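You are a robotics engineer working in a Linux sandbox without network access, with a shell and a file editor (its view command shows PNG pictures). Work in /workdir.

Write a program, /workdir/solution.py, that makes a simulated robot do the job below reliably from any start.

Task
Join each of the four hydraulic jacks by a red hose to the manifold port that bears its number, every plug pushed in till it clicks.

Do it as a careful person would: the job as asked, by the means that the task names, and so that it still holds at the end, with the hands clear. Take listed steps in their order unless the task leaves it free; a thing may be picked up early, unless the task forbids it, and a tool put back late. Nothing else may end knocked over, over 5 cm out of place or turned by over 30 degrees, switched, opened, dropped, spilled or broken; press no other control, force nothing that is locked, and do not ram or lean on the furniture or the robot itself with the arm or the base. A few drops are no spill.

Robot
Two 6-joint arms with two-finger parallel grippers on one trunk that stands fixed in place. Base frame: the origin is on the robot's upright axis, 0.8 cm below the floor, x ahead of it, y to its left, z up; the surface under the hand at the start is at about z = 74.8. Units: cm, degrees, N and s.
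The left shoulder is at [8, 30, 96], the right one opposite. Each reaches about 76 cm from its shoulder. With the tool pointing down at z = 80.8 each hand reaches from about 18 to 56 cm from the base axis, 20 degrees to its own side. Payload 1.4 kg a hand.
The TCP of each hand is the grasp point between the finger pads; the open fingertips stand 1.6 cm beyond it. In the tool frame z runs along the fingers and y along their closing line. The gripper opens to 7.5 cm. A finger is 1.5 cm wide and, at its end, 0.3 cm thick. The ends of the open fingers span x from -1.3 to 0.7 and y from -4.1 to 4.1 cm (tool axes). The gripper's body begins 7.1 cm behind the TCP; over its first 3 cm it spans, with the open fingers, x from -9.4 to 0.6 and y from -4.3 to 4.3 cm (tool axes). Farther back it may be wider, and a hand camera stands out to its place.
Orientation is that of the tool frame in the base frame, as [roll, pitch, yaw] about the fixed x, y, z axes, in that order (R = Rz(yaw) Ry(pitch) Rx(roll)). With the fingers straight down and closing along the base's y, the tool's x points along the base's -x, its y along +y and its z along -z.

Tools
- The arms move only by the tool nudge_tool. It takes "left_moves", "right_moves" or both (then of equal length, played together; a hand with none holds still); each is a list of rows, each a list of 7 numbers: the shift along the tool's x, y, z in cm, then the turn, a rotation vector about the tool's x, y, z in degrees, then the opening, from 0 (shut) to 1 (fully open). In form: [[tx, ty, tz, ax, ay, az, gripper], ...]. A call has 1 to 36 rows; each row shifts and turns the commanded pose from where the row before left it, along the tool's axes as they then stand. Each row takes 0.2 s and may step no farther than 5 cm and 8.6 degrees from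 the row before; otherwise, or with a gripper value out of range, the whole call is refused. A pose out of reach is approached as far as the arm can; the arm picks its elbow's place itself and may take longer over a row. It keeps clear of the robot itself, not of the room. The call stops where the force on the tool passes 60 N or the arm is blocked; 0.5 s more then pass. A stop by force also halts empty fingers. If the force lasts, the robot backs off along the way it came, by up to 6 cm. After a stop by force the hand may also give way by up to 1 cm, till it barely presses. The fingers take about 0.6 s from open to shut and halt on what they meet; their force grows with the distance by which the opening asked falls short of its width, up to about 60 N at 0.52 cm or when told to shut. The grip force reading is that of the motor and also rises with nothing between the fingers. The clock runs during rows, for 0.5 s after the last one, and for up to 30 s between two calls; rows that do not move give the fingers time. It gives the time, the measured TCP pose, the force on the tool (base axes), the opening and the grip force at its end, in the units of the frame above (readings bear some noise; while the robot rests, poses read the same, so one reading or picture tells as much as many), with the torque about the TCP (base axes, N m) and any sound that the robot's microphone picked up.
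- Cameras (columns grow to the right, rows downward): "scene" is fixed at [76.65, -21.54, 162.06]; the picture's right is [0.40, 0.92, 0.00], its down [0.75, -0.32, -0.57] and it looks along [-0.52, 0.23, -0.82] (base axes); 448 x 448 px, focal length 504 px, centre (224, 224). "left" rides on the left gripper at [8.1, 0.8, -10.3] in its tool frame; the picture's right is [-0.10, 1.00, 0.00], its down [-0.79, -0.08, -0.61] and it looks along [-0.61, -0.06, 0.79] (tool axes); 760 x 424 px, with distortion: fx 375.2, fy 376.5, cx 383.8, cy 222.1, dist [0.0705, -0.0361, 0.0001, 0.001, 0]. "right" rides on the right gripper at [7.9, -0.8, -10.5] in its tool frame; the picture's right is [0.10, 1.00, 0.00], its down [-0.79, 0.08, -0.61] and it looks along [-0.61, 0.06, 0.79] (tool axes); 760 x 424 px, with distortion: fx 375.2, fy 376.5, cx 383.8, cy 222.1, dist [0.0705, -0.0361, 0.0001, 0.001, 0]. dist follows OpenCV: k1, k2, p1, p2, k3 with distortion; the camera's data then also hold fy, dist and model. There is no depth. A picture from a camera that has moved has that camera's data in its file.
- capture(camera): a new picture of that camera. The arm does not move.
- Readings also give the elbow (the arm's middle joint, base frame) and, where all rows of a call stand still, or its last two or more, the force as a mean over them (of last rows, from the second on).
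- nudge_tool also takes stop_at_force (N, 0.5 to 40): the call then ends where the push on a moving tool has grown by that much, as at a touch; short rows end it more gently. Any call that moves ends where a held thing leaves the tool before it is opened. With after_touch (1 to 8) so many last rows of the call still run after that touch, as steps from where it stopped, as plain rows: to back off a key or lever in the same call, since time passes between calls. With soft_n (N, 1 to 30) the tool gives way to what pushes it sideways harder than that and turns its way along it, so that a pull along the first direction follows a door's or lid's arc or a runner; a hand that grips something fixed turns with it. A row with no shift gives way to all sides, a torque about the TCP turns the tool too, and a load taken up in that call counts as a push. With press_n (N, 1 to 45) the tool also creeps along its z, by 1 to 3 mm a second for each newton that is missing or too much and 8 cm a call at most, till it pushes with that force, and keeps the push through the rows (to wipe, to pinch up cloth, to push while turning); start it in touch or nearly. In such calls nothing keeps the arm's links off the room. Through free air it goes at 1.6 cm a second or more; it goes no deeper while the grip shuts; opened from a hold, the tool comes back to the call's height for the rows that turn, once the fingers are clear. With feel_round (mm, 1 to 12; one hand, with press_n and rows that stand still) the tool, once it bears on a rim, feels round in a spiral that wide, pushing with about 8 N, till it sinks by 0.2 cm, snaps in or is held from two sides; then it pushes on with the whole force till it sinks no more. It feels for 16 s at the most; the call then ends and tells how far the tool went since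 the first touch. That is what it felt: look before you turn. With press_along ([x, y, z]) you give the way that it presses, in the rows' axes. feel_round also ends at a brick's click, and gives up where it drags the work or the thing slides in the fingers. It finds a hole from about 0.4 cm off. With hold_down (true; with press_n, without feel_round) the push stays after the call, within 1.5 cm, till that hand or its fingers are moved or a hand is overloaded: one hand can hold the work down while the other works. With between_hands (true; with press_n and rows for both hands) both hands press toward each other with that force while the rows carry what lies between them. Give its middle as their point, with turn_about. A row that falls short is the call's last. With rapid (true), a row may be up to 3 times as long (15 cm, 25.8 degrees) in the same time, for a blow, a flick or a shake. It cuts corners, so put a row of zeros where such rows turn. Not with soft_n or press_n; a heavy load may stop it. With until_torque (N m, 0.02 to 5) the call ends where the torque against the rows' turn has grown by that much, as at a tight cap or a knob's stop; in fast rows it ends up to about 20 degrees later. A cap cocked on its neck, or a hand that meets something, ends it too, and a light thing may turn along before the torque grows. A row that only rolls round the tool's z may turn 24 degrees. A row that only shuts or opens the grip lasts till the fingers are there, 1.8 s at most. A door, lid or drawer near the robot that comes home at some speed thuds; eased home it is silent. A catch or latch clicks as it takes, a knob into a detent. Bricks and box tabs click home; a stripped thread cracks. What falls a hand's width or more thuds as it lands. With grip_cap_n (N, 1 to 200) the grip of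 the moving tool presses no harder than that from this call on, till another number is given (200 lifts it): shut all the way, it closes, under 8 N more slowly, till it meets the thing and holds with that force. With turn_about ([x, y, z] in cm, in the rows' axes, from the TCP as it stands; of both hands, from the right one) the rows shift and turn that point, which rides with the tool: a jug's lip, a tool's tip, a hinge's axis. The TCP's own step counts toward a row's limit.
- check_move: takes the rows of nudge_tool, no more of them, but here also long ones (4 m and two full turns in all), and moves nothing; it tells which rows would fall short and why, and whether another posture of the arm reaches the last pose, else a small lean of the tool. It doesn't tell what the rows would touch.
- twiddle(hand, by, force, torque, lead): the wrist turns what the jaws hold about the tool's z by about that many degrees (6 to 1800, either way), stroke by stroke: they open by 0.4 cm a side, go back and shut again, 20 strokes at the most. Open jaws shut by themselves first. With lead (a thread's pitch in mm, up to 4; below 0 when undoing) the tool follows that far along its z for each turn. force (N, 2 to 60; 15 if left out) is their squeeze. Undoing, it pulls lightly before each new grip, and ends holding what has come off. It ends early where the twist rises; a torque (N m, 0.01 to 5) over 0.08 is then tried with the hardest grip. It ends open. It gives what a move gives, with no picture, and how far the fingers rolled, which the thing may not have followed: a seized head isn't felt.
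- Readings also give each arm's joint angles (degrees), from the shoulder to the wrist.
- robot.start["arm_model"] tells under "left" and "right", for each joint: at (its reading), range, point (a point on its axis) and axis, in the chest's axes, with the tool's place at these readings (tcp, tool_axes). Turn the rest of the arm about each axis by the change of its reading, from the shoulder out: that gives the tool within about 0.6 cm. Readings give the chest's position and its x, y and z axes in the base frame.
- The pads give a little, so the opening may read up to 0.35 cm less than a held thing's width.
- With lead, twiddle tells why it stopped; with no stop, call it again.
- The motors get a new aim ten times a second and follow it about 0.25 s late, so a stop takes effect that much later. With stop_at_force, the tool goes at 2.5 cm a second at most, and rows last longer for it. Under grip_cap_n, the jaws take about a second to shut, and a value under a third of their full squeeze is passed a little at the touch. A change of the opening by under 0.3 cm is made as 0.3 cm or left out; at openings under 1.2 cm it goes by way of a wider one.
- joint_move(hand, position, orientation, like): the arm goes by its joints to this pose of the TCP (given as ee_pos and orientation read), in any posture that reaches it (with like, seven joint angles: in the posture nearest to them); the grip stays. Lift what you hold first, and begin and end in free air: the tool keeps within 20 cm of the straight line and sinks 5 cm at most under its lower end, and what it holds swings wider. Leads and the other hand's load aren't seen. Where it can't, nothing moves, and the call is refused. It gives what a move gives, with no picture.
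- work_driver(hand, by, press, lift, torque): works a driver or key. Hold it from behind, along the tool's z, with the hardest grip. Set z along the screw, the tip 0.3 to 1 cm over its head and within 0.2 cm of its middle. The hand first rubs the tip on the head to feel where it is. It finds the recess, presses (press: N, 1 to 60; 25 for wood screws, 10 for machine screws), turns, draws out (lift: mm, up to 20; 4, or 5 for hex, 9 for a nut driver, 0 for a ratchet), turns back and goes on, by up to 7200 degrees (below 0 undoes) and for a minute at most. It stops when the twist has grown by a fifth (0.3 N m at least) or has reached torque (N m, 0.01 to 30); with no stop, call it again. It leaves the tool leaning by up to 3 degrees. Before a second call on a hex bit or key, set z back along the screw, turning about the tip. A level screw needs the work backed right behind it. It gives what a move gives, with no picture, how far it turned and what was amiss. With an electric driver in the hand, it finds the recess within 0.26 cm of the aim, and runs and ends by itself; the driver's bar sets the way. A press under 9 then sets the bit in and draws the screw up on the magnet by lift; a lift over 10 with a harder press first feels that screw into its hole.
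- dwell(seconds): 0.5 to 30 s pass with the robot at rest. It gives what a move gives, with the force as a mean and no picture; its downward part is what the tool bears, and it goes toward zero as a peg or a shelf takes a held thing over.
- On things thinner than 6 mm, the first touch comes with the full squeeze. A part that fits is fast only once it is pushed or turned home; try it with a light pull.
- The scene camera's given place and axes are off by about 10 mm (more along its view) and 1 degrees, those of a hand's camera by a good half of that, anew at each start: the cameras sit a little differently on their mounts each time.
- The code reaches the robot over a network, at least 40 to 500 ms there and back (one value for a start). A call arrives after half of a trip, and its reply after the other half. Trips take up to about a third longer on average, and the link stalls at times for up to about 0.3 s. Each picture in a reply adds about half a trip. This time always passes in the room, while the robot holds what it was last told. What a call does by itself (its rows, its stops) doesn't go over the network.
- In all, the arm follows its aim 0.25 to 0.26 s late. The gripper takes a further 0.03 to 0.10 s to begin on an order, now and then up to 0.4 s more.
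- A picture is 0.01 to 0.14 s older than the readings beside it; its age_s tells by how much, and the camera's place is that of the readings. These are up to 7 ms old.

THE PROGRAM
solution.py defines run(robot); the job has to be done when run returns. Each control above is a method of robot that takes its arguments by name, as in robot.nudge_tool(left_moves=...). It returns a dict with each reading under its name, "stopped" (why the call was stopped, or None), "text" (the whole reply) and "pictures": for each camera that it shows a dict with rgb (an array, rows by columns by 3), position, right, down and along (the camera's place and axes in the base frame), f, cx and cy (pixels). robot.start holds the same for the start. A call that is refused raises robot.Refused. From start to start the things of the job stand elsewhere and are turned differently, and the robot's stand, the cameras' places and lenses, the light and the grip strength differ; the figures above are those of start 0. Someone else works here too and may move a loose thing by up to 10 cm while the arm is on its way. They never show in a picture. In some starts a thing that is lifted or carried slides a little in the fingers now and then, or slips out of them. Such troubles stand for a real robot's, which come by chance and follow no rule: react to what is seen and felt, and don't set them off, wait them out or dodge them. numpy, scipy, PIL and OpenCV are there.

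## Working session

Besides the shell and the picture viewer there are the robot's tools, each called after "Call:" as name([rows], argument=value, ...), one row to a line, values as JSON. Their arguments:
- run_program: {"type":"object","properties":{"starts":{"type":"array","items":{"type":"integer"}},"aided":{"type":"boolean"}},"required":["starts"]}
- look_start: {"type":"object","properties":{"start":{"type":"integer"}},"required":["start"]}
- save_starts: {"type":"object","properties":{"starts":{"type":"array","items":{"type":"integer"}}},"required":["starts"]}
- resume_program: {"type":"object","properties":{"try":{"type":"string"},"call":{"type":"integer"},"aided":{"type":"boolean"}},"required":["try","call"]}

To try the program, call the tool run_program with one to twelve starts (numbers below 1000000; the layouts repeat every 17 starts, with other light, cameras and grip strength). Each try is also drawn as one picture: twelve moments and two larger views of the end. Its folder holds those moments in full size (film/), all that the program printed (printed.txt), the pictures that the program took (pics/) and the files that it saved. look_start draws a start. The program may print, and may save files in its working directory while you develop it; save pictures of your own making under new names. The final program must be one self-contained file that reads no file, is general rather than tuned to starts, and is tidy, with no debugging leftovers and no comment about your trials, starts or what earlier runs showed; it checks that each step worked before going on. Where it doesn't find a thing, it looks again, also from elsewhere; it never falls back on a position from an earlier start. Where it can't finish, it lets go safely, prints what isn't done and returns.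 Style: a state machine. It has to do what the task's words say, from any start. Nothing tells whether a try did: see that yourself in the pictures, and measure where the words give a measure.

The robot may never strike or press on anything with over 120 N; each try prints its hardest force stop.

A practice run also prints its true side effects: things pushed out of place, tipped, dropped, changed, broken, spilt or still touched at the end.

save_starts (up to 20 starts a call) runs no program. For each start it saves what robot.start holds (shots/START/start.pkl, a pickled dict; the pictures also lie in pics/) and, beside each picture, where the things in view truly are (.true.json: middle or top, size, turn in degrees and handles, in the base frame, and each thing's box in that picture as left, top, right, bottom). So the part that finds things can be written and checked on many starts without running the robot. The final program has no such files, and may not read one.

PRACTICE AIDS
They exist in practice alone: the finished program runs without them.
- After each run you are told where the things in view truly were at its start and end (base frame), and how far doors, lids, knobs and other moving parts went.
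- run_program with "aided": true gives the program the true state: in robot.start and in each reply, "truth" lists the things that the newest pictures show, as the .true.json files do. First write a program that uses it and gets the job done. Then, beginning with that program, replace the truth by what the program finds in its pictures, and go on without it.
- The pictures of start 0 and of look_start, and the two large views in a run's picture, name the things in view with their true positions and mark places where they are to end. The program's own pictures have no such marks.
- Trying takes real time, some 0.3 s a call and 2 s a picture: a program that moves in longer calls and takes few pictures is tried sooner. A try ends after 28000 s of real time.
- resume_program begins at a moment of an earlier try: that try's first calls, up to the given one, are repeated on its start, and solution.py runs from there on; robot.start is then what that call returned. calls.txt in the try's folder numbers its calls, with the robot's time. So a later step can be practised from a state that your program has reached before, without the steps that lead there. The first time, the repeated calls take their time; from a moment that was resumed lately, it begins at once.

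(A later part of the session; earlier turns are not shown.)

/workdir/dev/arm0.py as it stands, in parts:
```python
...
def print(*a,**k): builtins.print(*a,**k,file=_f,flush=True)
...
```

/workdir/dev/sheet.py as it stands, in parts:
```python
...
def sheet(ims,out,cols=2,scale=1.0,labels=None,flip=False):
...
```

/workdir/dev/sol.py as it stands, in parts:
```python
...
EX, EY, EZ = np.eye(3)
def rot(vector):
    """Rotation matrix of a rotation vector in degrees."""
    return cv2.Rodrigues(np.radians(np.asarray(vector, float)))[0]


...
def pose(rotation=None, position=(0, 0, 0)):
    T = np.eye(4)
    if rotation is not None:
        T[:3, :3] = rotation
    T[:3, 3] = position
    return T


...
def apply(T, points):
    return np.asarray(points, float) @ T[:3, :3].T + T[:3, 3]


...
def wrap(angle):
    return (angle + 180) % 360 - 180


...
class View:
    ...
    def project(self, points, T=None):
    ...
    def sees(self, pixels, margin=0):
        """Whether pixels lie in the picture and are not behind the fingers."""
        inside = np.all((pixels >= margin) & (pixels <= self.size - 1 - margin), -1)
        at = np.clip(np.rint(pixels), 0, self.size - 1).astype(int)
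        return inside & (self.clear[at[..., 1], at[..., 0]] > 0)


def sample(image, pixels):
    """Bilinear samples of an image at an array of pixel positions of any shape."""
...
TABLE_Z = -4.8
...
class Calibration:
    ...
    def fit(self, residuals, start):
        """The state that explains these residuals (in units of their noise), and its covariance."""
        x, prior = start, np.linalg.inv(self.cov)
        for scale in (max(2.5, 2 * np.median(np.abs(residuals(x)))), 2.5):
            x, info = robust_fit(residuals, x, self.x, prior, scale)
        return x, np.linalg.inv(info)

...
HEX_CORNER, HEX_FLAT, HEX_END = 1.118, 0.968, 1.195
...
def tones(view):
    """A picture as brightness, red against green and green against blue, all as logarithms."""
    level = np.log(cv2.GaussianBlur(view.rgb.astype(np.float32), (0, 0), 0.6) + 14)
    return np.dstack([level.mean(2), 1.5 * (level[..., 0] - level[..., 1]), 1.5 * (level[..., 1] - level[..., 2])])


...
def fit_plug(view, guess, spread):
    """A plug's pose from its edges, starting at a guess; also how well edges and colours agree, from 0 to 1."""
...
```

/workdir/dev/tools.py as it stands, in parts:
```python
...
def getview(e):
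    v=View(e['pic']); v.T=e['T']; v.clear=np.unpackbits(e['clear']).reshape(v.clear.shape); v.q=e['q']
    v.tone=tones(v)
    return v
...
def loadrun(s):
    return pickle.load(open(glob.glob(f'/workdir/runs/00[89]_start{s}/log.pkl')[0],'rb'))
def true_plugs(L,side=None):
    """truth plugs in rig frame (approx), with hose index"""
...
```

```bash
cd /workdir; cat dev/arm0.py dev/tools.py dev/sheet.py dev/build.sh; cat solution.py
```

```text
from sol import *
import pickle
np.set_printoptions(precision=2,suppress=True,linewidth=200)
LOG=[]
class Arm:
    def __init__(self, robot, side):
        self.robot, self.side = robot, side
        self.kinematics = Kinematics(robot.start, side)
        self.calibration = Calibration(self.kinematics)
        self.read(robot.start)
        self.opening = min(1,self.width/7.5); self.command=self.reading.copy()
        self.seat = inv(self.reading) @ View(robot.start["pictures"][side]).given
    def read(self, reply):
        self.reply=reply
        self.q = np.array(reply[self.side + "_joint angles"])[self.kinematics.used]
        R = Rotation.from_euler("xyz", reply[self.side + "_orientation"], degrees=True).as_matrix()
        self.reading = pose(R, reply[self.side + "_ee_pos"])
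        self.width = reply[self.side + "_width"]
        self.force = np.array(reply[self.side + "_ft_force"])
    def tool(self):
        return self.calibration.to_rig(self.q) @ self.reading
    def solve(self, target):
        c=self.calibration
        q, margin = self.kinematics.inverse(inv(twist(c.x[c.BASE])) @ target, self.q)
        return self.kinematics.forward(q - c.x[c.OFFSET] - c.x[c.PLAY])[0] @ inv(self.kinematics.forward(self.q)[0]) @ self.reading, margin
    def rows(self, goals, step, turn, at=None):
        rows=[]; at=self.reading if at is None else at
        for goal in goals:
            shift, spin = goal[:3,3]-at[:3,3], rotvec(at[:3,:3].T@goal[:3,:3])
            n=int(max(1,np.ceil(np.linalg.norm(shift)/step),np.ceil(np.linalg.norm(spin)/turn)))
            for k in range(n):
                rows.append([*((at[:3,:3]@rot(spin*k/n)).T@shift/n),*(spin/n),self.opening])
            at=goal
        return [[float(v) for v in r] for r in rows]
    def send(self, rows, quiet=False, **kw):
        r=self.robot.nudge_tool(**{self.side+'_moves':rows},**kw); self.read(r)
        for row in rows: self.command=self.command@twist(row[:6])
        if 'measured one' in r['text']: self.command=self.reading.copy()
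        extra=[l for l in r['text'].split('\n') if not l.startswith(('left_','right_','chest','clock','stops so far')) and 'joints allow' not in l]
        T=self.tool()
        if not quiet or extra or r['stopped']: print(self.side,'t',r['clock'],'at',T[:3,3],'F',self.force,'w',self.width,r['stopped'],extra)
        return r
    def go(self, goals, opening=None, step=4.0, turn=8.0, hold=1, base=False, **kw):
        if opening is not None: self.opening=opening
        if not isinstance(goals,list): goals=[goals]
        rows=self.rows([g if base else self.solve(g)[0] for g in goals],step,turn)+[[0,0,0,0,0,0,self.opening]]*hold
        return self.send(rows,**kw)
    def grip(self, opening, n=3, **kw):
        self.opening=opening
        return self.send([[0,0,0,0,0,0,opening]]*n,**kw)
    def look(self, first=False, plugged=(), tag='', keep=0.0, fingers=False):
        c=self.robot.capture(camera=self.side); v=View(c['pictures'][self.side]); v.q=self.q.copy()
        self.calibration.forget_play(keep)
        cal=self.calibration
        if fingers: print('fingers',cal.observe_fingers(v,self.seat,self.width),cal.x[12:18])
        mask_fingers(v,self.seat@twist(cal.x[cal.SEAT]),self.width,2)
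        f=search_rig(v,53) if first else None
        n,rd=self.calibration.observe_rig(v,plugged,f)
        LOG.append(dict(side=self.side,tag=tag,pic=c['pictures'][self.side],q=v.q,T=v.T,n=n,marks=getattr(v,'marks',None),x=self.calibration.x.copy(),truth=c.get('truth'),r={k:w for k,w in self.reply.items() if k!='pictures'},reading=self.reading,tool=self.tool(),clear=np.packbits(v.clear),width=self.width))
        v.tone=tones(v); LOG[-1]['command']=self.command.copy()
        v.n=n; v.truth=c.get('truth')
        return v

import sys,builtins
_f=open('log.txt','w')
def print(*a,**k): builtins.print(*a,**k,file=_f,flush=True)
def plugs_of(a,truth):
    B=twist(a.calibration.x[:6]); out=[]
    for t in truth['things'] if isinstance(truth,dict) else truth:
        if t['name']=='hose plug': out.append((apply(B,t['centre']),t['yaw']+90+a.calibration.x[5],t['tilt'],t['centre']))
    return out
def calibrate(a,sg):
    a.go(pose(hand_axes(0),[25,sg*22,99]),base=True,opening=1,quiet=True); a.look(fingers=True)
    a.go(pose(hand_axes(10,0),[30,sg*8,100]),base=True,opening=0,quiet=True); v=a.look(True); print(v.n)
    for p,t,y in [([-25,22,20],0,-15),([-9,16,8],25,-30),([-9,14,6],30,20)]:
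        a.go(pose(hand_axes(t,sg*y),[p[0],sg*p[1],p[2]]),quiet=True); v=a.look(); print(v.n,a.calibration.x[:18])
import sys,pickle; sys.path.insert(0,'/workdir/dev')
from sol import *
from sheet import sheet
np.set_printoptions(precision=2,suppress=True,linewidth=200)
def getview(e):
    v=View(e['pic']); v.T=e['T']; v.clear=np.unpackbits(e['clear']).reshape(v.clear.shape); v.q=e['q']
    v.tone=tones(v)
    return v
def euler(T): return Rotation.from_matrix(T[:3,:3]).as_euler('xyz',degrees=True)
def draw(v,T,z=3,w=130,h=130):
    P,Tn=plug_edges(apply(inv(T),v.T[:3,3]))
    c=v.project(T[:3,3]-0.3*T[:3,0]); x0,y0=int(c[0]-w/2),int(c[1]-h/2)
    im=cv2.warpAffine(v.rgb[...,::-1],np.array([[z,0,-z*x0],[0,z,-z*y0]],float),(w*z,h*z),flags=cv2.INTER_CUBIC)
    for p,t in zip(P,Tn):
        a,b=(v.project(apply(T,[p-0.08*t,p+0.08*t]))-[x0,y0])*z
        cv2.line(im,tuple(np.int32(a*16)),tuple(np.int32(b*16)),(0,255,0),1,cv2.LINE_AA,4)
    return im
import glob
def loadrun(s):
    return pickle.load(open(glob.glob(f'/workdir/runs/00[89]_start{s}/log.pkl')[0],'rb'))
def true_plugs(L,side=None):
    """truth plugs in rig frame (approx), with hose index"""
    best=max((e['truth'] for e in L),key=lambda t:sum(x['name']=='hose plug' for x in t))
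    x=np.mean([[f for f in L if f['side']==s][-1]['x'][:6] for s in ([side] if side else ('left','right'))],0); B=twist(x)
    out=[];k=-1
    for t in best:
        if t['name']=='red hydraulic hose': k+=1
        if t['name']=='hose plug':
            h=wrap(2*(t['yaw']+90+x[5]))/2; c=apply(B,t['centre']); 
            out.append((pose(rot(EZ*h),[c[0],c[1],-3.8+t['foot_top_z'][1]-min(u['foot_top_z'][1] for u in best if u['name']=='hose plug')]),k,t))
    return out
import cv2,numpy as np,sys,glob
def sheet(ims,out,cols=2,scale=1.0,labels=None,flip=False):
    ims=[cv2.imread(i) if isinstance(i,str) else i for i in ims]
    if flip: ims=[i[::-1,::-1].copy() for i in ims]
    h=max(i.shape[0] for i in ims); w=max(i.shape[1] for i in ims)
    rows=(len(ims)+cols-1)//cols
    S=np.zeros((rows*h,cols*w,3),np.uint8)
    for k,i in enumerate(ims):
        if i.ndim==2: i=cv2.cvtColor(i,cv2.COLOR_GRAY2BGR)
        i=i.copy()
        cv2.putText(i,str(labels[k] if labels else k),(4,16),0,0.55,(0,255,255),1)
        S[k//cols*h:k//cols*h+i.shape[0],k%cols*w:k%cols*w+i.shape[1]]=i
    if scale!=1: S=cv2.resize(S,None,fx=scale,fy=scale,interpolation=cv2.INTER_AREA if scale<1 else cv2.INTER_CUBIC)
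    cv2.imwrite(out,S)
#!/bin/bash
cat /workdir/parts/*.py > /workdir/dev/sol.py
import sys; sys.path.insert(0,'/workdir/dev')
from arm0 import *
TZ=-4.65
def euler(T): return Rotation.from_matrix(T[:3,:3]).as_euler('xyz',degrees=True)
def run(robot):
  try:
    A={s:Arm(robot,s) for s in ('left','right')}
    A['right'].go(pose(hand_axes(5),[28,-35,100]),base=True,quiet=True)
    a=A['left']; calibrate(a,1)
    plugged=[]
    def cycle(near,k,mode,tilt=30):
        y=SOCKET_Y[k]
        a.go(pose(hand_axes(0),[-25,12,20]),opening=0,quiet=True); v=a.look(plugged=plugged); P=plugs_of(a,v.truth)
        c,h,t,_=min(P,key=lambda p:np.linalg.norm(p[0][:2]-near)); h=wrap(2*h)/2; print('plug',c,h,t)
        T=pose(rot(EZ*h),np.r_[c[:2]+[-0.2,0.5],TZ+0.95])
        def G(): 
            d=T[:3,0]; return pose(hand_axes(tilt,np.degrees(np.arctan2(d[1],d[0]))),np.r_[(T[:3,3]-0.3*d)[:2],TZ+1.75])
        a.go(shifted(G(),EZ*3.5),opening=0.5); v=a.look(tag='above',plugged=plugged)
        T,q=fit_plug(v,T,[0.5,0.5,0.15,3,3,5]); print('table',T[:3,3],euler(T),q)
        a.go(shifted(G(),EZ*0.5),step=2); a.go(G(),step=1)
        a.grip(0,4); a.go(shifted(G(),EZ*8),step=2); v=a.look(tag='lift',plugged=plugged)
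        H=pose(hand_axes(tilt).T,[0.4,0,0.6])
        def held(tag,keep=0.7):
            nonlocal H
            v=a.look(tag=tag,keep=keep,plugged=plugged)
            P,q=fit_plug(v,a.tool()@H,[0.4,0.1,0.3,4,4,2]); H=inv(a.tool())@P
            print('  ',tag,v.n,'tip',apply(P,NIPPLE_END*EX)-[0,y,0],'ang',euler(P),'H',H[:3,3],euler(pose(hand_axes(tilt))@H),round(q,2))
            return P
        held('lift')
        def at(x): return pose(None,[x-NIPPLE_END,y,0.2])@inv(H)
        a.go([shifted(at(-2.5),EZ*3),at(-2)],step=2); held('front',0)
        for x in (-1.4,-0.9,-0.6,-0.4,-0.3):
            a.go(at(x),step=1); held('servo')
        fw=[float(u) for u in a.reading[:3,:3].T@(a.calibration.to_rig(a.q)[:3,:3].T@EX)]
        x0,c0=a.calibration.x.copy(),a.calibration.cov.copy()
        still=[[0,0,0,0,0,0,0]]
        for attempt in range(4):
            for x in (0.3,0.8):
                a.go(at(x),step=0.3); P=held('enter')
                if apply(P,NIPPLE_END*EX)[0]<0.15 and x>0.5: break
            else: break
            for x in (-0.8,-0.5,-0.3): a.go(at(x),step=1); held('servo')
        K=a.kinematics; q0=a.q.copy(); Tq,p,ax=K.forward(q0); off=inv(Tq)@a.reading
        qc=K.inverse(a.command@inv(off),q0)[0]; print('qc-q',qc-q0)
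        B=a.calibration.to_rig(a.q); tip=apply(a.reading@H,NIPPLE_END*EX); d=B[:3,:3].T@EX
        J=np.cross(ax,tip-p).T/100
        dq=np.degrees(J.T@d/np.array([80,80,80,10,10,10.]))
        print('dq/N',dq)
        for f in (8,14,19,24,29,34,39):
            up=[K.forward(qc+dq*g)[0]@off for g in np.arange(f,0,-4.5)[::-1]]
            rows=a.rows(up,4.9,8.5,a.command)+still*1+a.rows(up[-2::-1]+[K.forward(qc)[0]@off],4.9,8.5,up[-1])
            r=a.send(rows); P=held('push%d rows %d'%(f,len(rows))); print('     dq',a.q-q0)
            if f==8:
                q0=a.q.copy(); qc=q0.copy()
        a.go(shifted(a.tool(),[-1.5,0,0]),step=1); held('pull')
        a.go(shifted(a.tool(),[1.5,0,0]),step=1); held('back')
        a.calibration.x,a.calibration.cov=x0,c0
        a.grip(0.45,3); v=a.look(tag='open',plugged=plugged)
        a.go(shifted(a.tool(),[-2,0,7]),step=2); v=a.look(tag='after',plugged=plugged)
        for p in plugs_of(a,v.truth): print(p[0],p[3],end=';')
        print(); plugged.append(k)
    cycle([-6,16],1,0)
    cycle([-8,4],2,1)
    a.go(pose(hand_axes(0),[-25,12,20]),opening=0,quiet=True); v=a.look()
  finally:
    pickle.dump((robot.start,LOG),open('log.pkl','wb'))
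```

```bash
cd /workdir; cat > dev/t_show.py <<'E'
from tools import *
import sys
s=int(sys.argv[1])
st,L=loadrun(s)
print([(e['side'],e['tag'],e['n']) for e in L])
ims=[e['pic']['rgb'][...,::-1] for e in L if e['tag'].startswith('survey')]
sheet(ims,'/workdir/v/show.png',2,1.0,flip=True)
E
cd dev; python t_show.py 6; ls ../runs/008_start6 ../runs/008_start6/film
```

```text
[('left', 'fingers', 0), ('left', 'first', 12), ('left', 'survey', 7), ('left', 'survey2', 4), ('left', 'above', 3), ('left', 'above', 4), ('right', 'fingers', 0), ('right', 'first', 13), ('right', 'survey', 10), ('right', 'survey2', 6), ('right', 'above', 3), ('right', 'above', 5)]
../runs/008_start6:
calls.txt
film
film.png
log.pkl
log.txt
pics
printed.txt
solution.py

../runs/008_start6/film:
00_0s.png
01_6s.png
02_11s.png
03_11s.png
04_17s.png
05_22s.png
06_28s.png
07_35s.png
08_41s.png
09_41s.png
10_48s.png
11_52s.png
```

View /workdir/v/show.png

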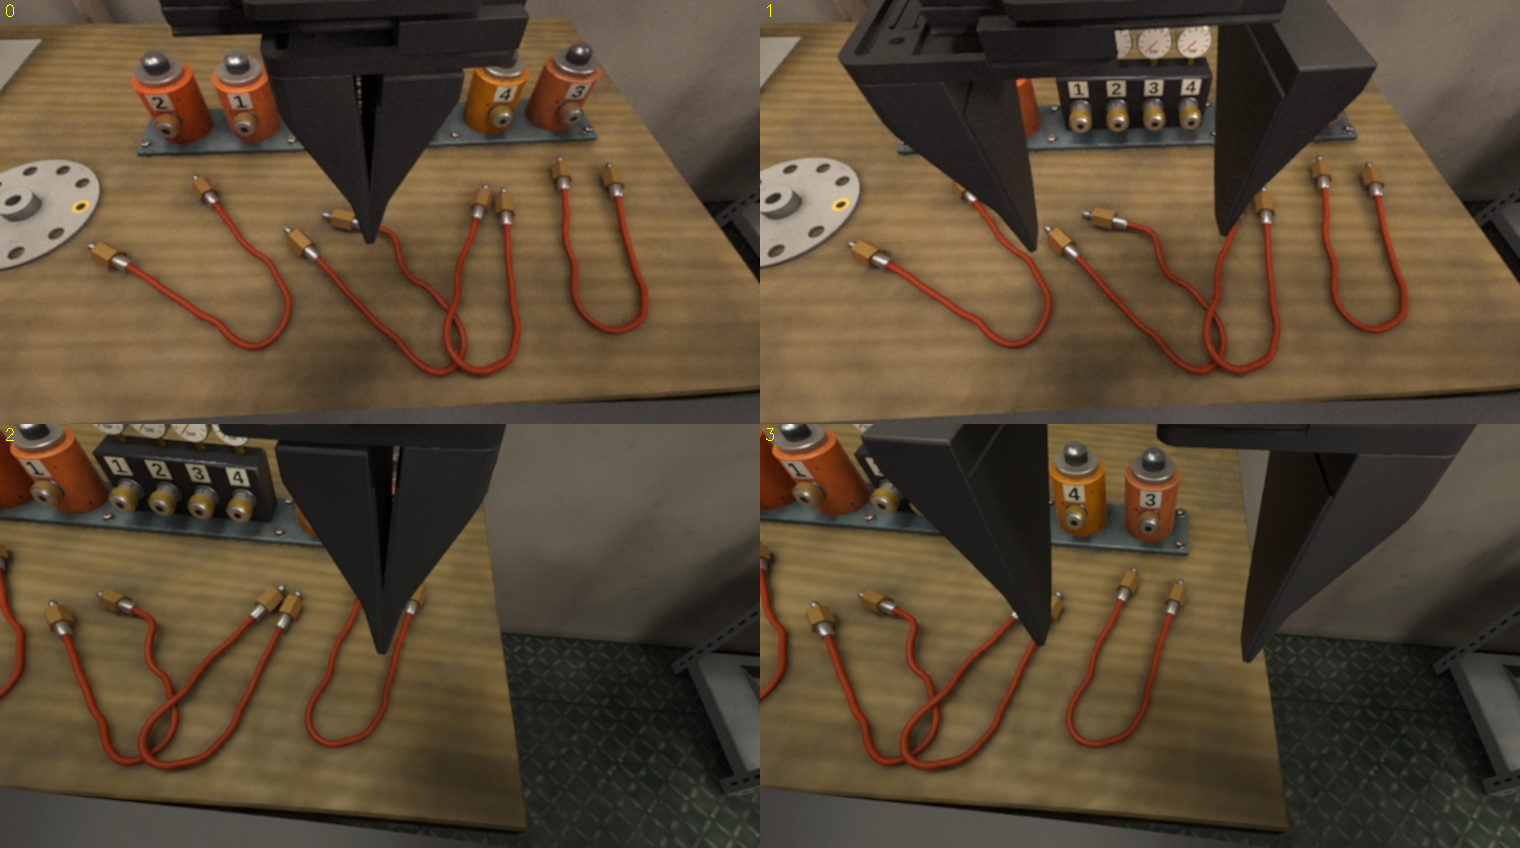

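View /workdir/start0/pics/000_scene.png

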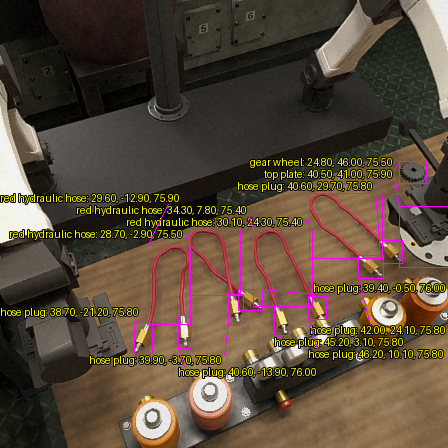

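```bash
cd /workdir; cat > parts/e_survey.py <<'E'


# ---------------------------------------------------------------- loose plugs on the table

PLUG_Z = TABLE_Z + HEX_FLAT
LYING_SPREAD = [0.5, 0.5, 0.2, 10, 5, 7]


def heading(T):
    return np.degrees(np.arctan2(T[1, 0], T[0, 0]))


def plug_candidates(view, centre, half_size):
    """Level poses in a patch of the table where brass, steel and red follow each other as on a plug, best first."""
    scale = 4
    xs, ys = (np.arange(c - h, c + h, 1 / scale) for c, h in zip(centre, half_size))
    grid = np.stack(np.meshgrid(xs, ys, [PLUG_Z + 0.5], indexing="ij"), -1)[:, :, 0]
    pixels = view.project(grid)
    tone = sample(view.tone, pixels)
    seen = cv2.erode(view.sees(pixels, 1).astype(np.uint8), np.ones((5, 5)))
    offsets = (np.indices((33, 33)).transpose(1, 2, 0) - 16) / scale
    headings, scores = np.arange(0, 360, 10), []
    for angle in headings:
        along, across = np.moveaxis(offsets @ rot(EZ * angle)[:2, :2], -1, 0)
        hose, ferrule, hexagon = (np.exp(-((along - x) / length) ** 4 - (across / width) ** 4) for x, length, width
                                  in ((-3.35, 0.45, 0.25), (-1.95, 0.5, 0.4), (0, 0.9, 0.6)))
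        red = cv2.filter2D(tone[..., 1], -1, hose / hose.sum() - ferrule / ferrule.sum()) / 0.8
        brass = cv2.filter2D(tone[..., 2], -1, hexagon / hexagon.sum() - ferrule / ferrule.sum()) / 0.45
        scores.append(np.minimum(red, brass) + 0.2 * (red + brass))
    scores = np.array(scores) * seen
    score, angle = scores.max(0), headings[scores.argmax(0)]
    peaks = np.argwhere((score == ndimage.maximum_filter(score, 7)) & (score > 0.75))
    return [pose(rot(EZ * angle[i, j]), [xs[i], ys[j], PLUG_Z]) for i, j in sorted(peaks, key=lambda p: -score[tuple(p)])]


def find_plugs(view, centre=(-20, 0), half_size=(20, 55)):
    """The plugs that lie in a patch of the table, each as its pose and the quality of its fit."""
    found = []
    for guess in plug_candidates(view, centre, half_size)[:20]:
        T, quality = fit_plug(view, guess, LYING_SPREAD)
        if quality > 0.55:
            found.append((T, quality))
    return distinct(found)


def distinct(found):
    """Of plugs found at the same place, the best."""
    kept = []
    for T, quality in sorted(found, key=lambda plug: -plug[1]):
        if all(np.linalg.norm((T - other)[:3, 3]) > 1.5 for other, _ in kept):
            kept.append((T, quality))
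    return kept
E
sh dev/build.sh; cat >> dev/tools.py <<'E'
def station(L,side):
    a,b=[getview(next(e for e in L if e['side']==side and e['tag']==t)) for t in ('survey','survey2')]
    gap=[cv2.distanceTransform(v.clear,cv2.DIST_L2,3) for v in (a,b)]
    a.rgb=np.where((gap[1]>gap[0])[...,None],b.rgb,a.rgb); a.clear=a.clear|b.clear; a.tone=tones(a)
    return a
E
cat > dev/t_find.py <<'E'
from tools import *
import time
for s in range(17):
    st,L=loadrun(s)
    for side in ('left','right'):
        v=station(L,side); tp=true_plugs(L,side)
        t=time.time(); C=plug_candidates(v,(-20,0),(20,55)); res=[(g,)+fit_plug(v,g,LYING_SPREAD) for g in C[:20]]
        vis=[T for T,k,_ in tp if v.sees(v.project(apply(T,[[0,0,0],[-3.5,0,0]])),2).all()]
        good=[];bad=[];hit=set()
        for g,T,q in res:
            d=[np.linalg.norm((T-P)[:2,3]) for P,_,_ in tp]; i=int(np.argmin(d))
            if d[i]<1.6 and abs(wrap(2*(heading(T)-heading(tp[i][0])))/2)<25: good.append(q); hit.add(i)
            else: bad.append(q)
        miss=[T[:2,3] for i,(T,_,_) in enumerate(tp) if i not in hit and any(T is u for u in vis)]
        print(s,side,len(C),'vis',len(vis),'good',np.round(sorted(good),2),'bad',np.round(sorted(bad)[::-1][:3],2),'miss',miss,'%.1fs'%(time.time()-t))
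E
cd dev; python t_find.py
```

```text
0 left 85 vis 8 good [0.8  0.82 0.85 0.86 0.88 0.91 0.91 0.93] bad [0.17 0.15 0.13] miss [] 1.7s
0 right 113 vis 8 good [0.88 0.9 ] bad [0.96 0.94 0.91] miss [array([-9.44, 28.94]), array([-5.58,  2.22]), array([-4.38,  9.19]), array([-11.47,  -1.21]), array([-11.06,  -4.43]), array([-10.65, -14.64])] 1.7s
1 left 10 vis 8 good [0.72 0.76 0.84 0.87 0.87 0.87 0.89 0.89] bad [0.18 0.08] miss [] 0.9s
1 right 6 vis 6 good [0.75 0.76 0.77 0.86 0.86 0.88] bad [] miss [] 0.6s
2 left 27 vis 6 good [0.74 0.8  0.85 0.86 0.88 0.88 0.94] bad [0.34 0.26 0.14] miss [] 1.6s
2 right 80 vis 8 good [0.65 0.69 0.71 0.72 0.76 0.77 0.78 0.83] bad [0.34 0.29 0.28] miss [] 1.7s
3 left 120 vis 8 good [0.78 0.81 0.82 0.84 0.85 0.86 0.9  0.91] bad [0.26 0.18 0.17] miss [] 1.6s
3 right 123 vis 8 good [] bad [0.9  0.88 0.86] miss [array([-10.92,  23.52]), array([-9.02, 29.23]), array([-18.42,  -1.86]), array([-13.46,   1.67]), array([-4.26, -8.91]), array([ -7.27, -18.02]), array([ -6.73, -24.33]), array([ -6.44, -30.3 ])] 1.7s
4 left 15 vis 7 good [0.69 0.74 0.76 0.76 0.84 0.86 0.93] bad [0.11 0.07 0.05] miss [] 1.3s
4 right 18 vis 8 good [0.84 0.88 0.9  0.9  0.93 0.93] bad [0.88 0.85 0.2 ] miss [array([ -9.47, -11.49]), array([-23.01, -29.06])] 1.6s
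5 left 19 vis 6 good [0.15 0.77 0.8  0.84 0.87 0.88 0.93] bad [0.26 0.17 0.17] miss [] 1.7s
5 right 25 vis 8 good [0.76 0.82 0.84 0.85 0.85 0.87 0.88 0.9 ] bad [0.38 0.16 0.11] miss [] 1.8s
6 left 14 vis 8 good [0.8  0.82 0.84 0.9  0.9  0.9  0.91 0.94] bad [0.28 0.21 0.09] miss [] 1.3s
6 right 12 vis 6 good [0.79 0.79 0.83 0.83 0.86 0.88] bad [0.12 0.11 0.07] miss [] 1.1s
7 left 50 vis 8 good [0.77 0.79 0.8  0.85 0.86 0.86 0.86 0.9 ] bad [0.22 0.21 0.17] miss [] 1.7s
7 right 97 vis 8 good [0.78 0.8  0.83 0.83 0.91 0.91 0.91 0.93] bad [0.27 0.17 0.15] miss [] 1.7s
8 left 49 vis 7 good [0.63 0.75 0.79 0.85 0.9  0.9  0.91 0.94] bad [0.26 0.18 0.14] miss [] 1.7s
8 right 80 vis 7 good [0.71 0.77 0.78 0.79 0.86 0.87 0.9 ] bad [0.17 0.12 0.1 ] miss [] 1.6s
9 left 27 vis 8 good [] bad [0.9  0.85 0.82] miss [array([-8.16, 28.76]), array([-5.82, 34.33]), array([-17.28,  16.72]), array([-16.05,  20.95]), array([-15.46,  10.78]), array([-17.05,   1.35]), array([-20.59, -10.53]), array([-26.6 , -14.72])] 1.7s
9 right 21 vis 7 good [0.87 0.87 0.88 0.88 0.9  0.9  0.91] bad [0.2  0.18 0.17] miss [] 1.7s
10 left 118 vis 8 good [0.78 0.78 0.8  0.84 0.86 0.87 0.88 0.94] bad [0.33 0.24 0.21] miss [] 1.7s
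10 right 87 vis 7 good [0.74 0.81 0.82 0.87 0.91 0.91 0.92] bad [0.18 0.16 0.16] miss [] 1.7s
11 left 107 vis 8 good [0.8  0.84 0.86 0.87 0.87 0.88 0.93 0.93] bad [0.47 0.22 0.21] miss [] 1.7s
11 right 31 vis 7 good [0.75 0.8  0.85 0.86 0.91 0.94 0.96] bad [0.6  0.57 0.56] miss [] 1.7s
12 left 10 vis 8 good [0.76 0.76 0.79 0.86 0.87 0.87 0.9  0.91] bad [0.1  0.08] miss [] 0.9s
12 right 14 vis 7 good [0.7  0.75 0.81 0.84 0.84 0.85 0.88] bad [0. 0. 0.] miss [] 1.2s
13 left 74 vis 8 good [0.8  0.86 0.87 0.88 0.93] bad [0.91 0.84 0.8 ] miss [array([-17.15,  17.73]), array([-14.32,  23.04]), array([-6.87,  7.13])] 1.6s
13 right 103 vis 8 good [0.74 0.81 0.82 0.85 0.87 0.89 0.9  0.96] bad [0.16 0.16 0.15] miss [] 1.7s
14 left 57 vis 7 good [0.75 0.79 0.8  0.8  0.81 0.83 0.85 0.88] bad [0.28 0.26 0.24] miss [] 1.7s
14 right 26 vis 8 good [0.81 0.82 0.85 0.86 0.86 0.88 0.88 0.89] bad [0.44 0.29 0.26] miss [] 1.6s
15 left 51 vis 8 good [0.75 0.82] bad [0.91 0.91 0.91] miss [array([-17.78,  22.22]), array([-14.26,  29.59]), array([-6.98, 10.2 ]), array([-10.81,  13.45]), array([-5.89,  2.97]), array([-6.41, -3.11])] 1.7s
15 right 11 vis 8 good [0.74 0.78 0.8  0.85 0.86 0.88 0.9  0.91] bad [0.12 0.03 0.01] miss [] 1.0s
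16 left 10 vis 8 good [0.77 0.82 0.86 0.87 0.87 0.88 0.9  0.9 ] bad [0.13 0.05] miss [] 0.9s
16 right 8 vis 8 good [0.77 0.78 0.79 0.82 0.83 0.84 0.88 0.94] bad [] miss [] 0.8s
```

```bash
cd /workdir; cat > dev/t_find2.py <<'E'
from tools import *
D={}
for s in range(17):
    st,L=loadrun(s)
    V={side:station(L,side) for side in ('left','right')}
    F={side:find_plugs(V[side]) for side in V}
    d=[]
    for T,q in F['left']:
        e=min(F['right'],key=lambda f:np.linalg.norm((f[0]-T)[:3,3]))
        if np.linalg.norm((e[0]-T)[:3,3])<4: d.append(np.r_[(e[0]-T)[:3,3],wrap(heading(e[0])-heading(T))])
    d=np.array(d)
    print(s,len(F['left']),len(F['right']),len(d),'mean',d.mean(0),'max',np.abs(d).max(0),'z',[np.round(np.mean([T[2,3] for T,q in F[k]]),2) for k in F],[[e['n'] for e in L if e['side']==k] for k in V])
    D[s]=V,F
pickle.dump(D,open('/tmp/stations.pkl','wb'))
E
cd dev; python t_find2.py
```

```text
0 8 8 8 mean [ 0.03 -0.06  0.02 -1.63] max [0.27 0.22 0.1  4.13] z [np.float64(-3.87), np.float64(-3.85)] [[0, 10, 5, 0, 2, 4], [0, 12, 8, 8, 6, 6]]
1 8 6 6 mean [-0.4   0.65  0.01 -1.  ] max [0.58 0.96 0.18 1.97] z [np.float64(-3.9), np.float64(-3.86)] [[0, 9, 3, 3, 2, 5], [0, 11, 0, 0, 5, 5]]
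2 7 8 7 mean [-0.17 -0.08 -0.04 -2.77] max [ 0.44  0.19  0.23 13.56] z [np.float64(-3.86), np.float64(-3.9)] [[0, 13, 7, 4, 4, 4], [0, 12, 5, 0, 0, 6]]
3 8 8 8 mean [ 0.05 -1.68 -0.01 -0.65] max [0.72 2.32 0.2  3.14] z [np.float64(-3.89), np.float64(-3.9)] [[0, 13, 5, 4, 6, 5], [0, 10, 0, 0, 7, 7]]
4 7 8 7 mean [ 0.13 -0.05  0.03 -1.38] max [0.3  0.22 0.13 3.68] z [np.float64(-3.92), np.float64(-3.9)] [[0, 13, 6, 8, 2, 5], [0, 14, 8, 8, 0, 6]]
5 6 8 1 mean [ 0.06  3.04 -0.08 -1.62] max [0.06 3.04 0.08 1.62] z [np.float64(-3.89), np.float64(-3.9)] [[3, 0, 0, 0, 4, 3, 0, 2], [0, 10, 4, 0, 5, 7]]
6 8 6 6 mean [ 0.1   0.01  0.05 -2.79] max [0.22 0.3  0.19 4.17] z [np.float64(-3.89), np.float64(-3.84)] [[0, 12, 7, 4, 3, 4], [0, 13, 10, 6, 3, 5]]
7 8 8 8 mean [-0.16  0.02  0.01 -1.92] max [0.55 0.12 0.12 4.29] z [np.float64(-3.9), np.float64(-3.89)] [[0, 13, 4, 4, 2, 7], [0, 10, 2, 0, 4, 5]]
8 8 7 7 mean [ 0.08 -0.03 -0.03 -2.15] max [0.29 0.19 0.26 4.36] z [np.float64(-3.9), np.float64(-3.92)] [[0, 12, 6, 3, 4, 6], [0, 14, 10, 9, 2, 5]]
9 8 7 2 mean [-1.37 -0.63 -0.15  3.1 ] max [2.82 1.32 0.17 7.72] z [np.float64(-3.78), np.float64(-3.93)] [[3, 0, 1, 2, 0, 0, 0, 0], [0, 13, 9, 6, 2, 5]]
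10 8 7 7 mean [ 0.05  0.12  0.05 -0.35] max [0.36 0.18 0.16 4.98] z [np.float64(-3.93), np.float64(-3.88)] [[0, 13, 6, 9, 2, 7], [0, 12, 9, 5, 5, 4]]
11 8 10 7 mean [-0.07 -0.06 -0.02 -0.45] max [0.17 0.22 0.13 4.6 ] z [np.float64(-3.85), np.float64(-3.87)] [[0, 11, 4, 2, 3, 3], [0, 13, 5, 6, 4, 6]]
12 8 7 7 mean [ 0.01 -0.1   0.02 -1.15] max [0.2  0.28 0.16 3.74] z [np.float64(-3.91), np.float64(-3.89)] [[0, 12, 7, 4, 6, 8], [0, 14, 6, 4, 4, 4]]
13 8 8 8 mean [-0.01 -0.07 -0.03 -0.69] max [0.19 0.19 0.1  4.11] z [np.float64(-3.84), np.float64(-3.87)] [[0, 14, 9, 8, 6, 5], [0, 10, 5, 3, 4, 4]]
14 8 8 8 mean [-0.   -0.01  0.02 -2.82] max [0.44 0.31 0.17 6.43] z [np.float64(-3.87), np.float64(-3.85)] [[0, 13, 10, 5, 3, 2], [0, 12, 6, 5, 2, 5]]
15 8 8 8 mean [-0.08 -0.08 -0.01 -0.11] max [0.34 0.43 0.07 5.06] z [np.float64(-3.92), np.float64(-3.93)] [[0, 14, 8, 9, 0, 4], [0, 11, 5, 6, 5, 4]]
16 8 8 8 mean [ 0.06 -0.    0.02 -1.44] max [0.2  0.21 0.18 3.03] z [np.float64(-3.93), np.float64(-3.91)] [[0, 12, 5, 8, 7, 3], [0, 13, 8, 7, 0, 5]]
```

```bash
cd /workdir; cat > dev/t_show.py <<'E'
from tools import *
ims=[]
for r in ('010_start0','010_start12'):
    st,L=pickle.load(open(f'../runs/{r}/log.pkl','rb'))
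    E=[e for e in L if e['tag']=='' and e['width']<1]
    ims+=[e['pic']['rgb'][...,::-1] for e in E[-3:]]
sheet([ims[i] for i in (0,3,1,4,2,5)],'/workdir/v/show.png',2,1.0,flip=True)
E
cd dev; python t_show.py
```

```text
(no output)
```

View /workdir/v/show.png

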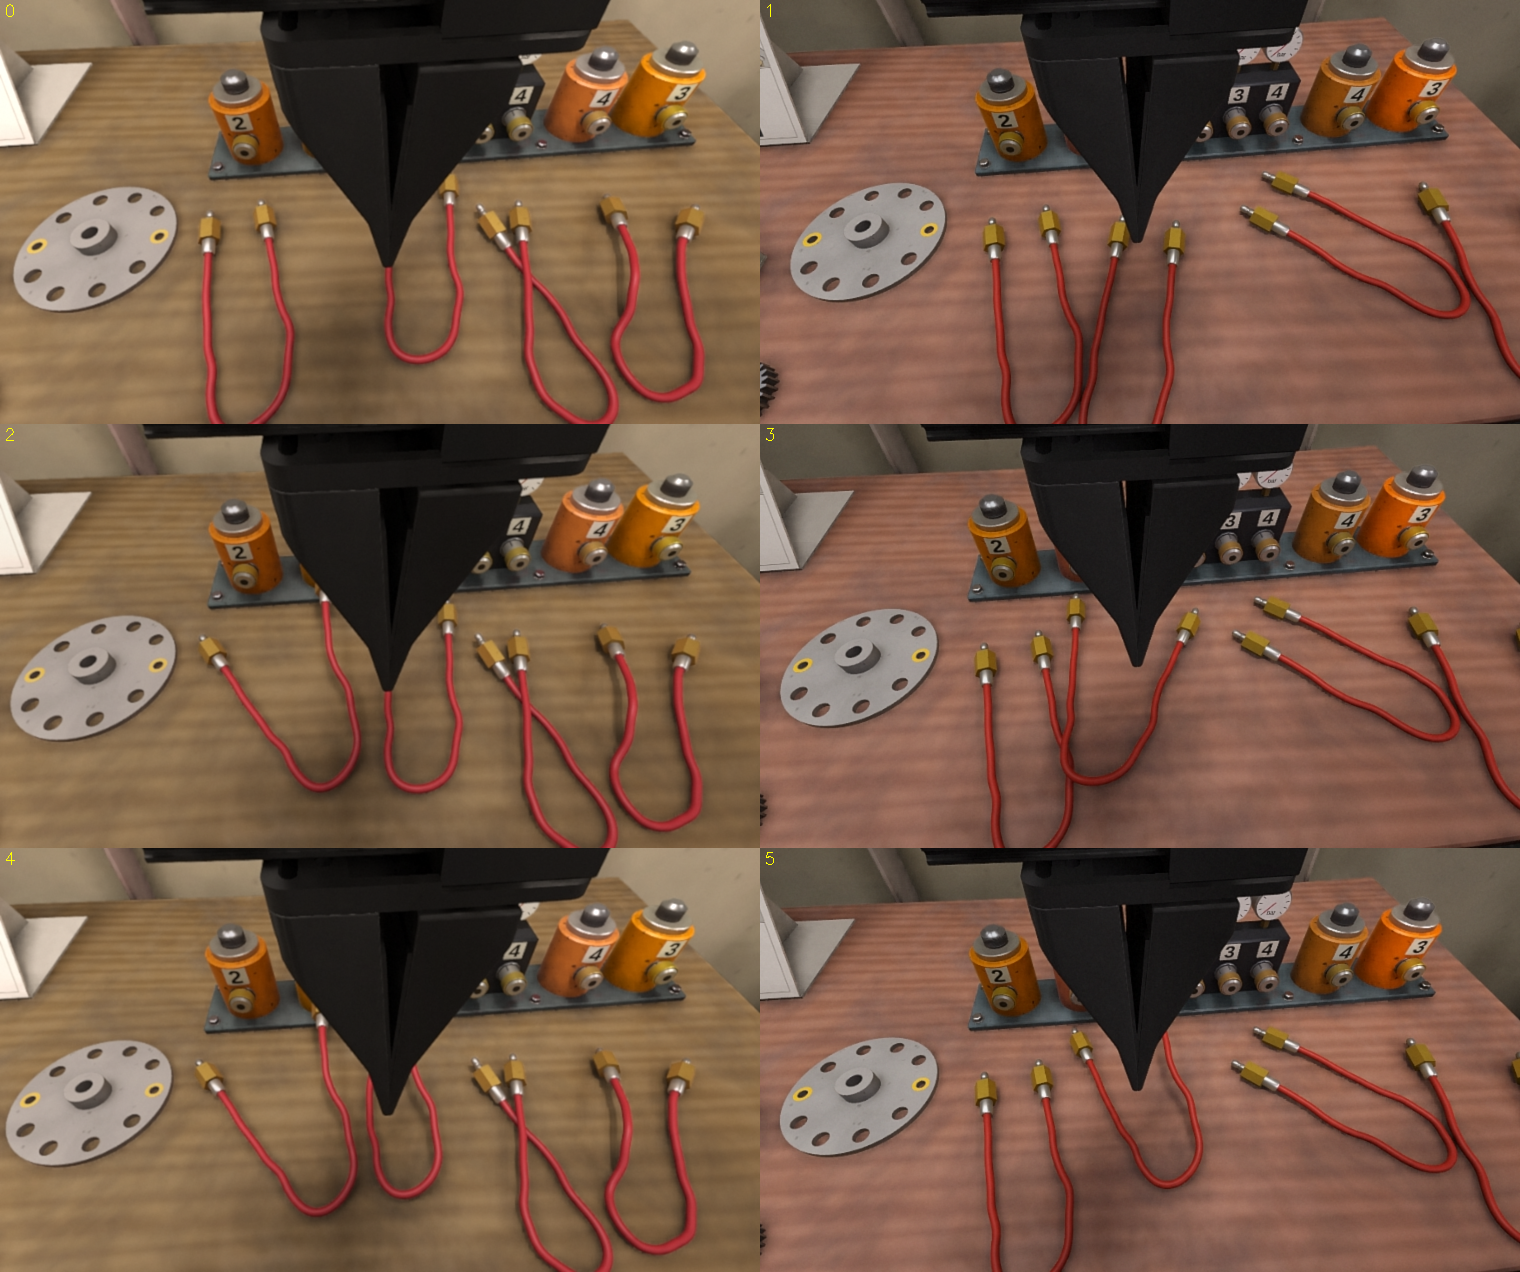

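```bash
cd /workdir; cat > dev/t_red.py <<'E'
from tools import *
D=pickle.load(open('/tmp/stations.pkl','rb'))
def rect(v,img,x0=-42,x1=-2,y0=-25,y1=25,sc=12):
    xs=np.arange(x1,x0,-1/sc); ys=np.arange(y1,y0,-1/sc)
    g=np.stack(np.meshgrid(xs,ys,[-4.45],indexing='ij'),-1)[:,:,0]
    return sample(img,v.project(g))
ims=[]
for s,side in ((6,'right'),(14,'left'),(16,'left')):
    v=D[s][0][side]
    f=cv2.GaussianBlur(v.rgb.astype(np.float32),(0,0),0.6)
    ims+=[rect(v,v.rgb[...,::-1].copy()),np.uint8(np.clip(rect(v,f[...,0]-f[...,1])*2,0,255)),np.uint8(np.clip(rect(v,v.tone[...,1].copy())*150,0,255))]
sheet(ims,'/workdir/v/show.png',3,0.9)
E
cd dev; python t_red.py
```

```text
(no output)
```

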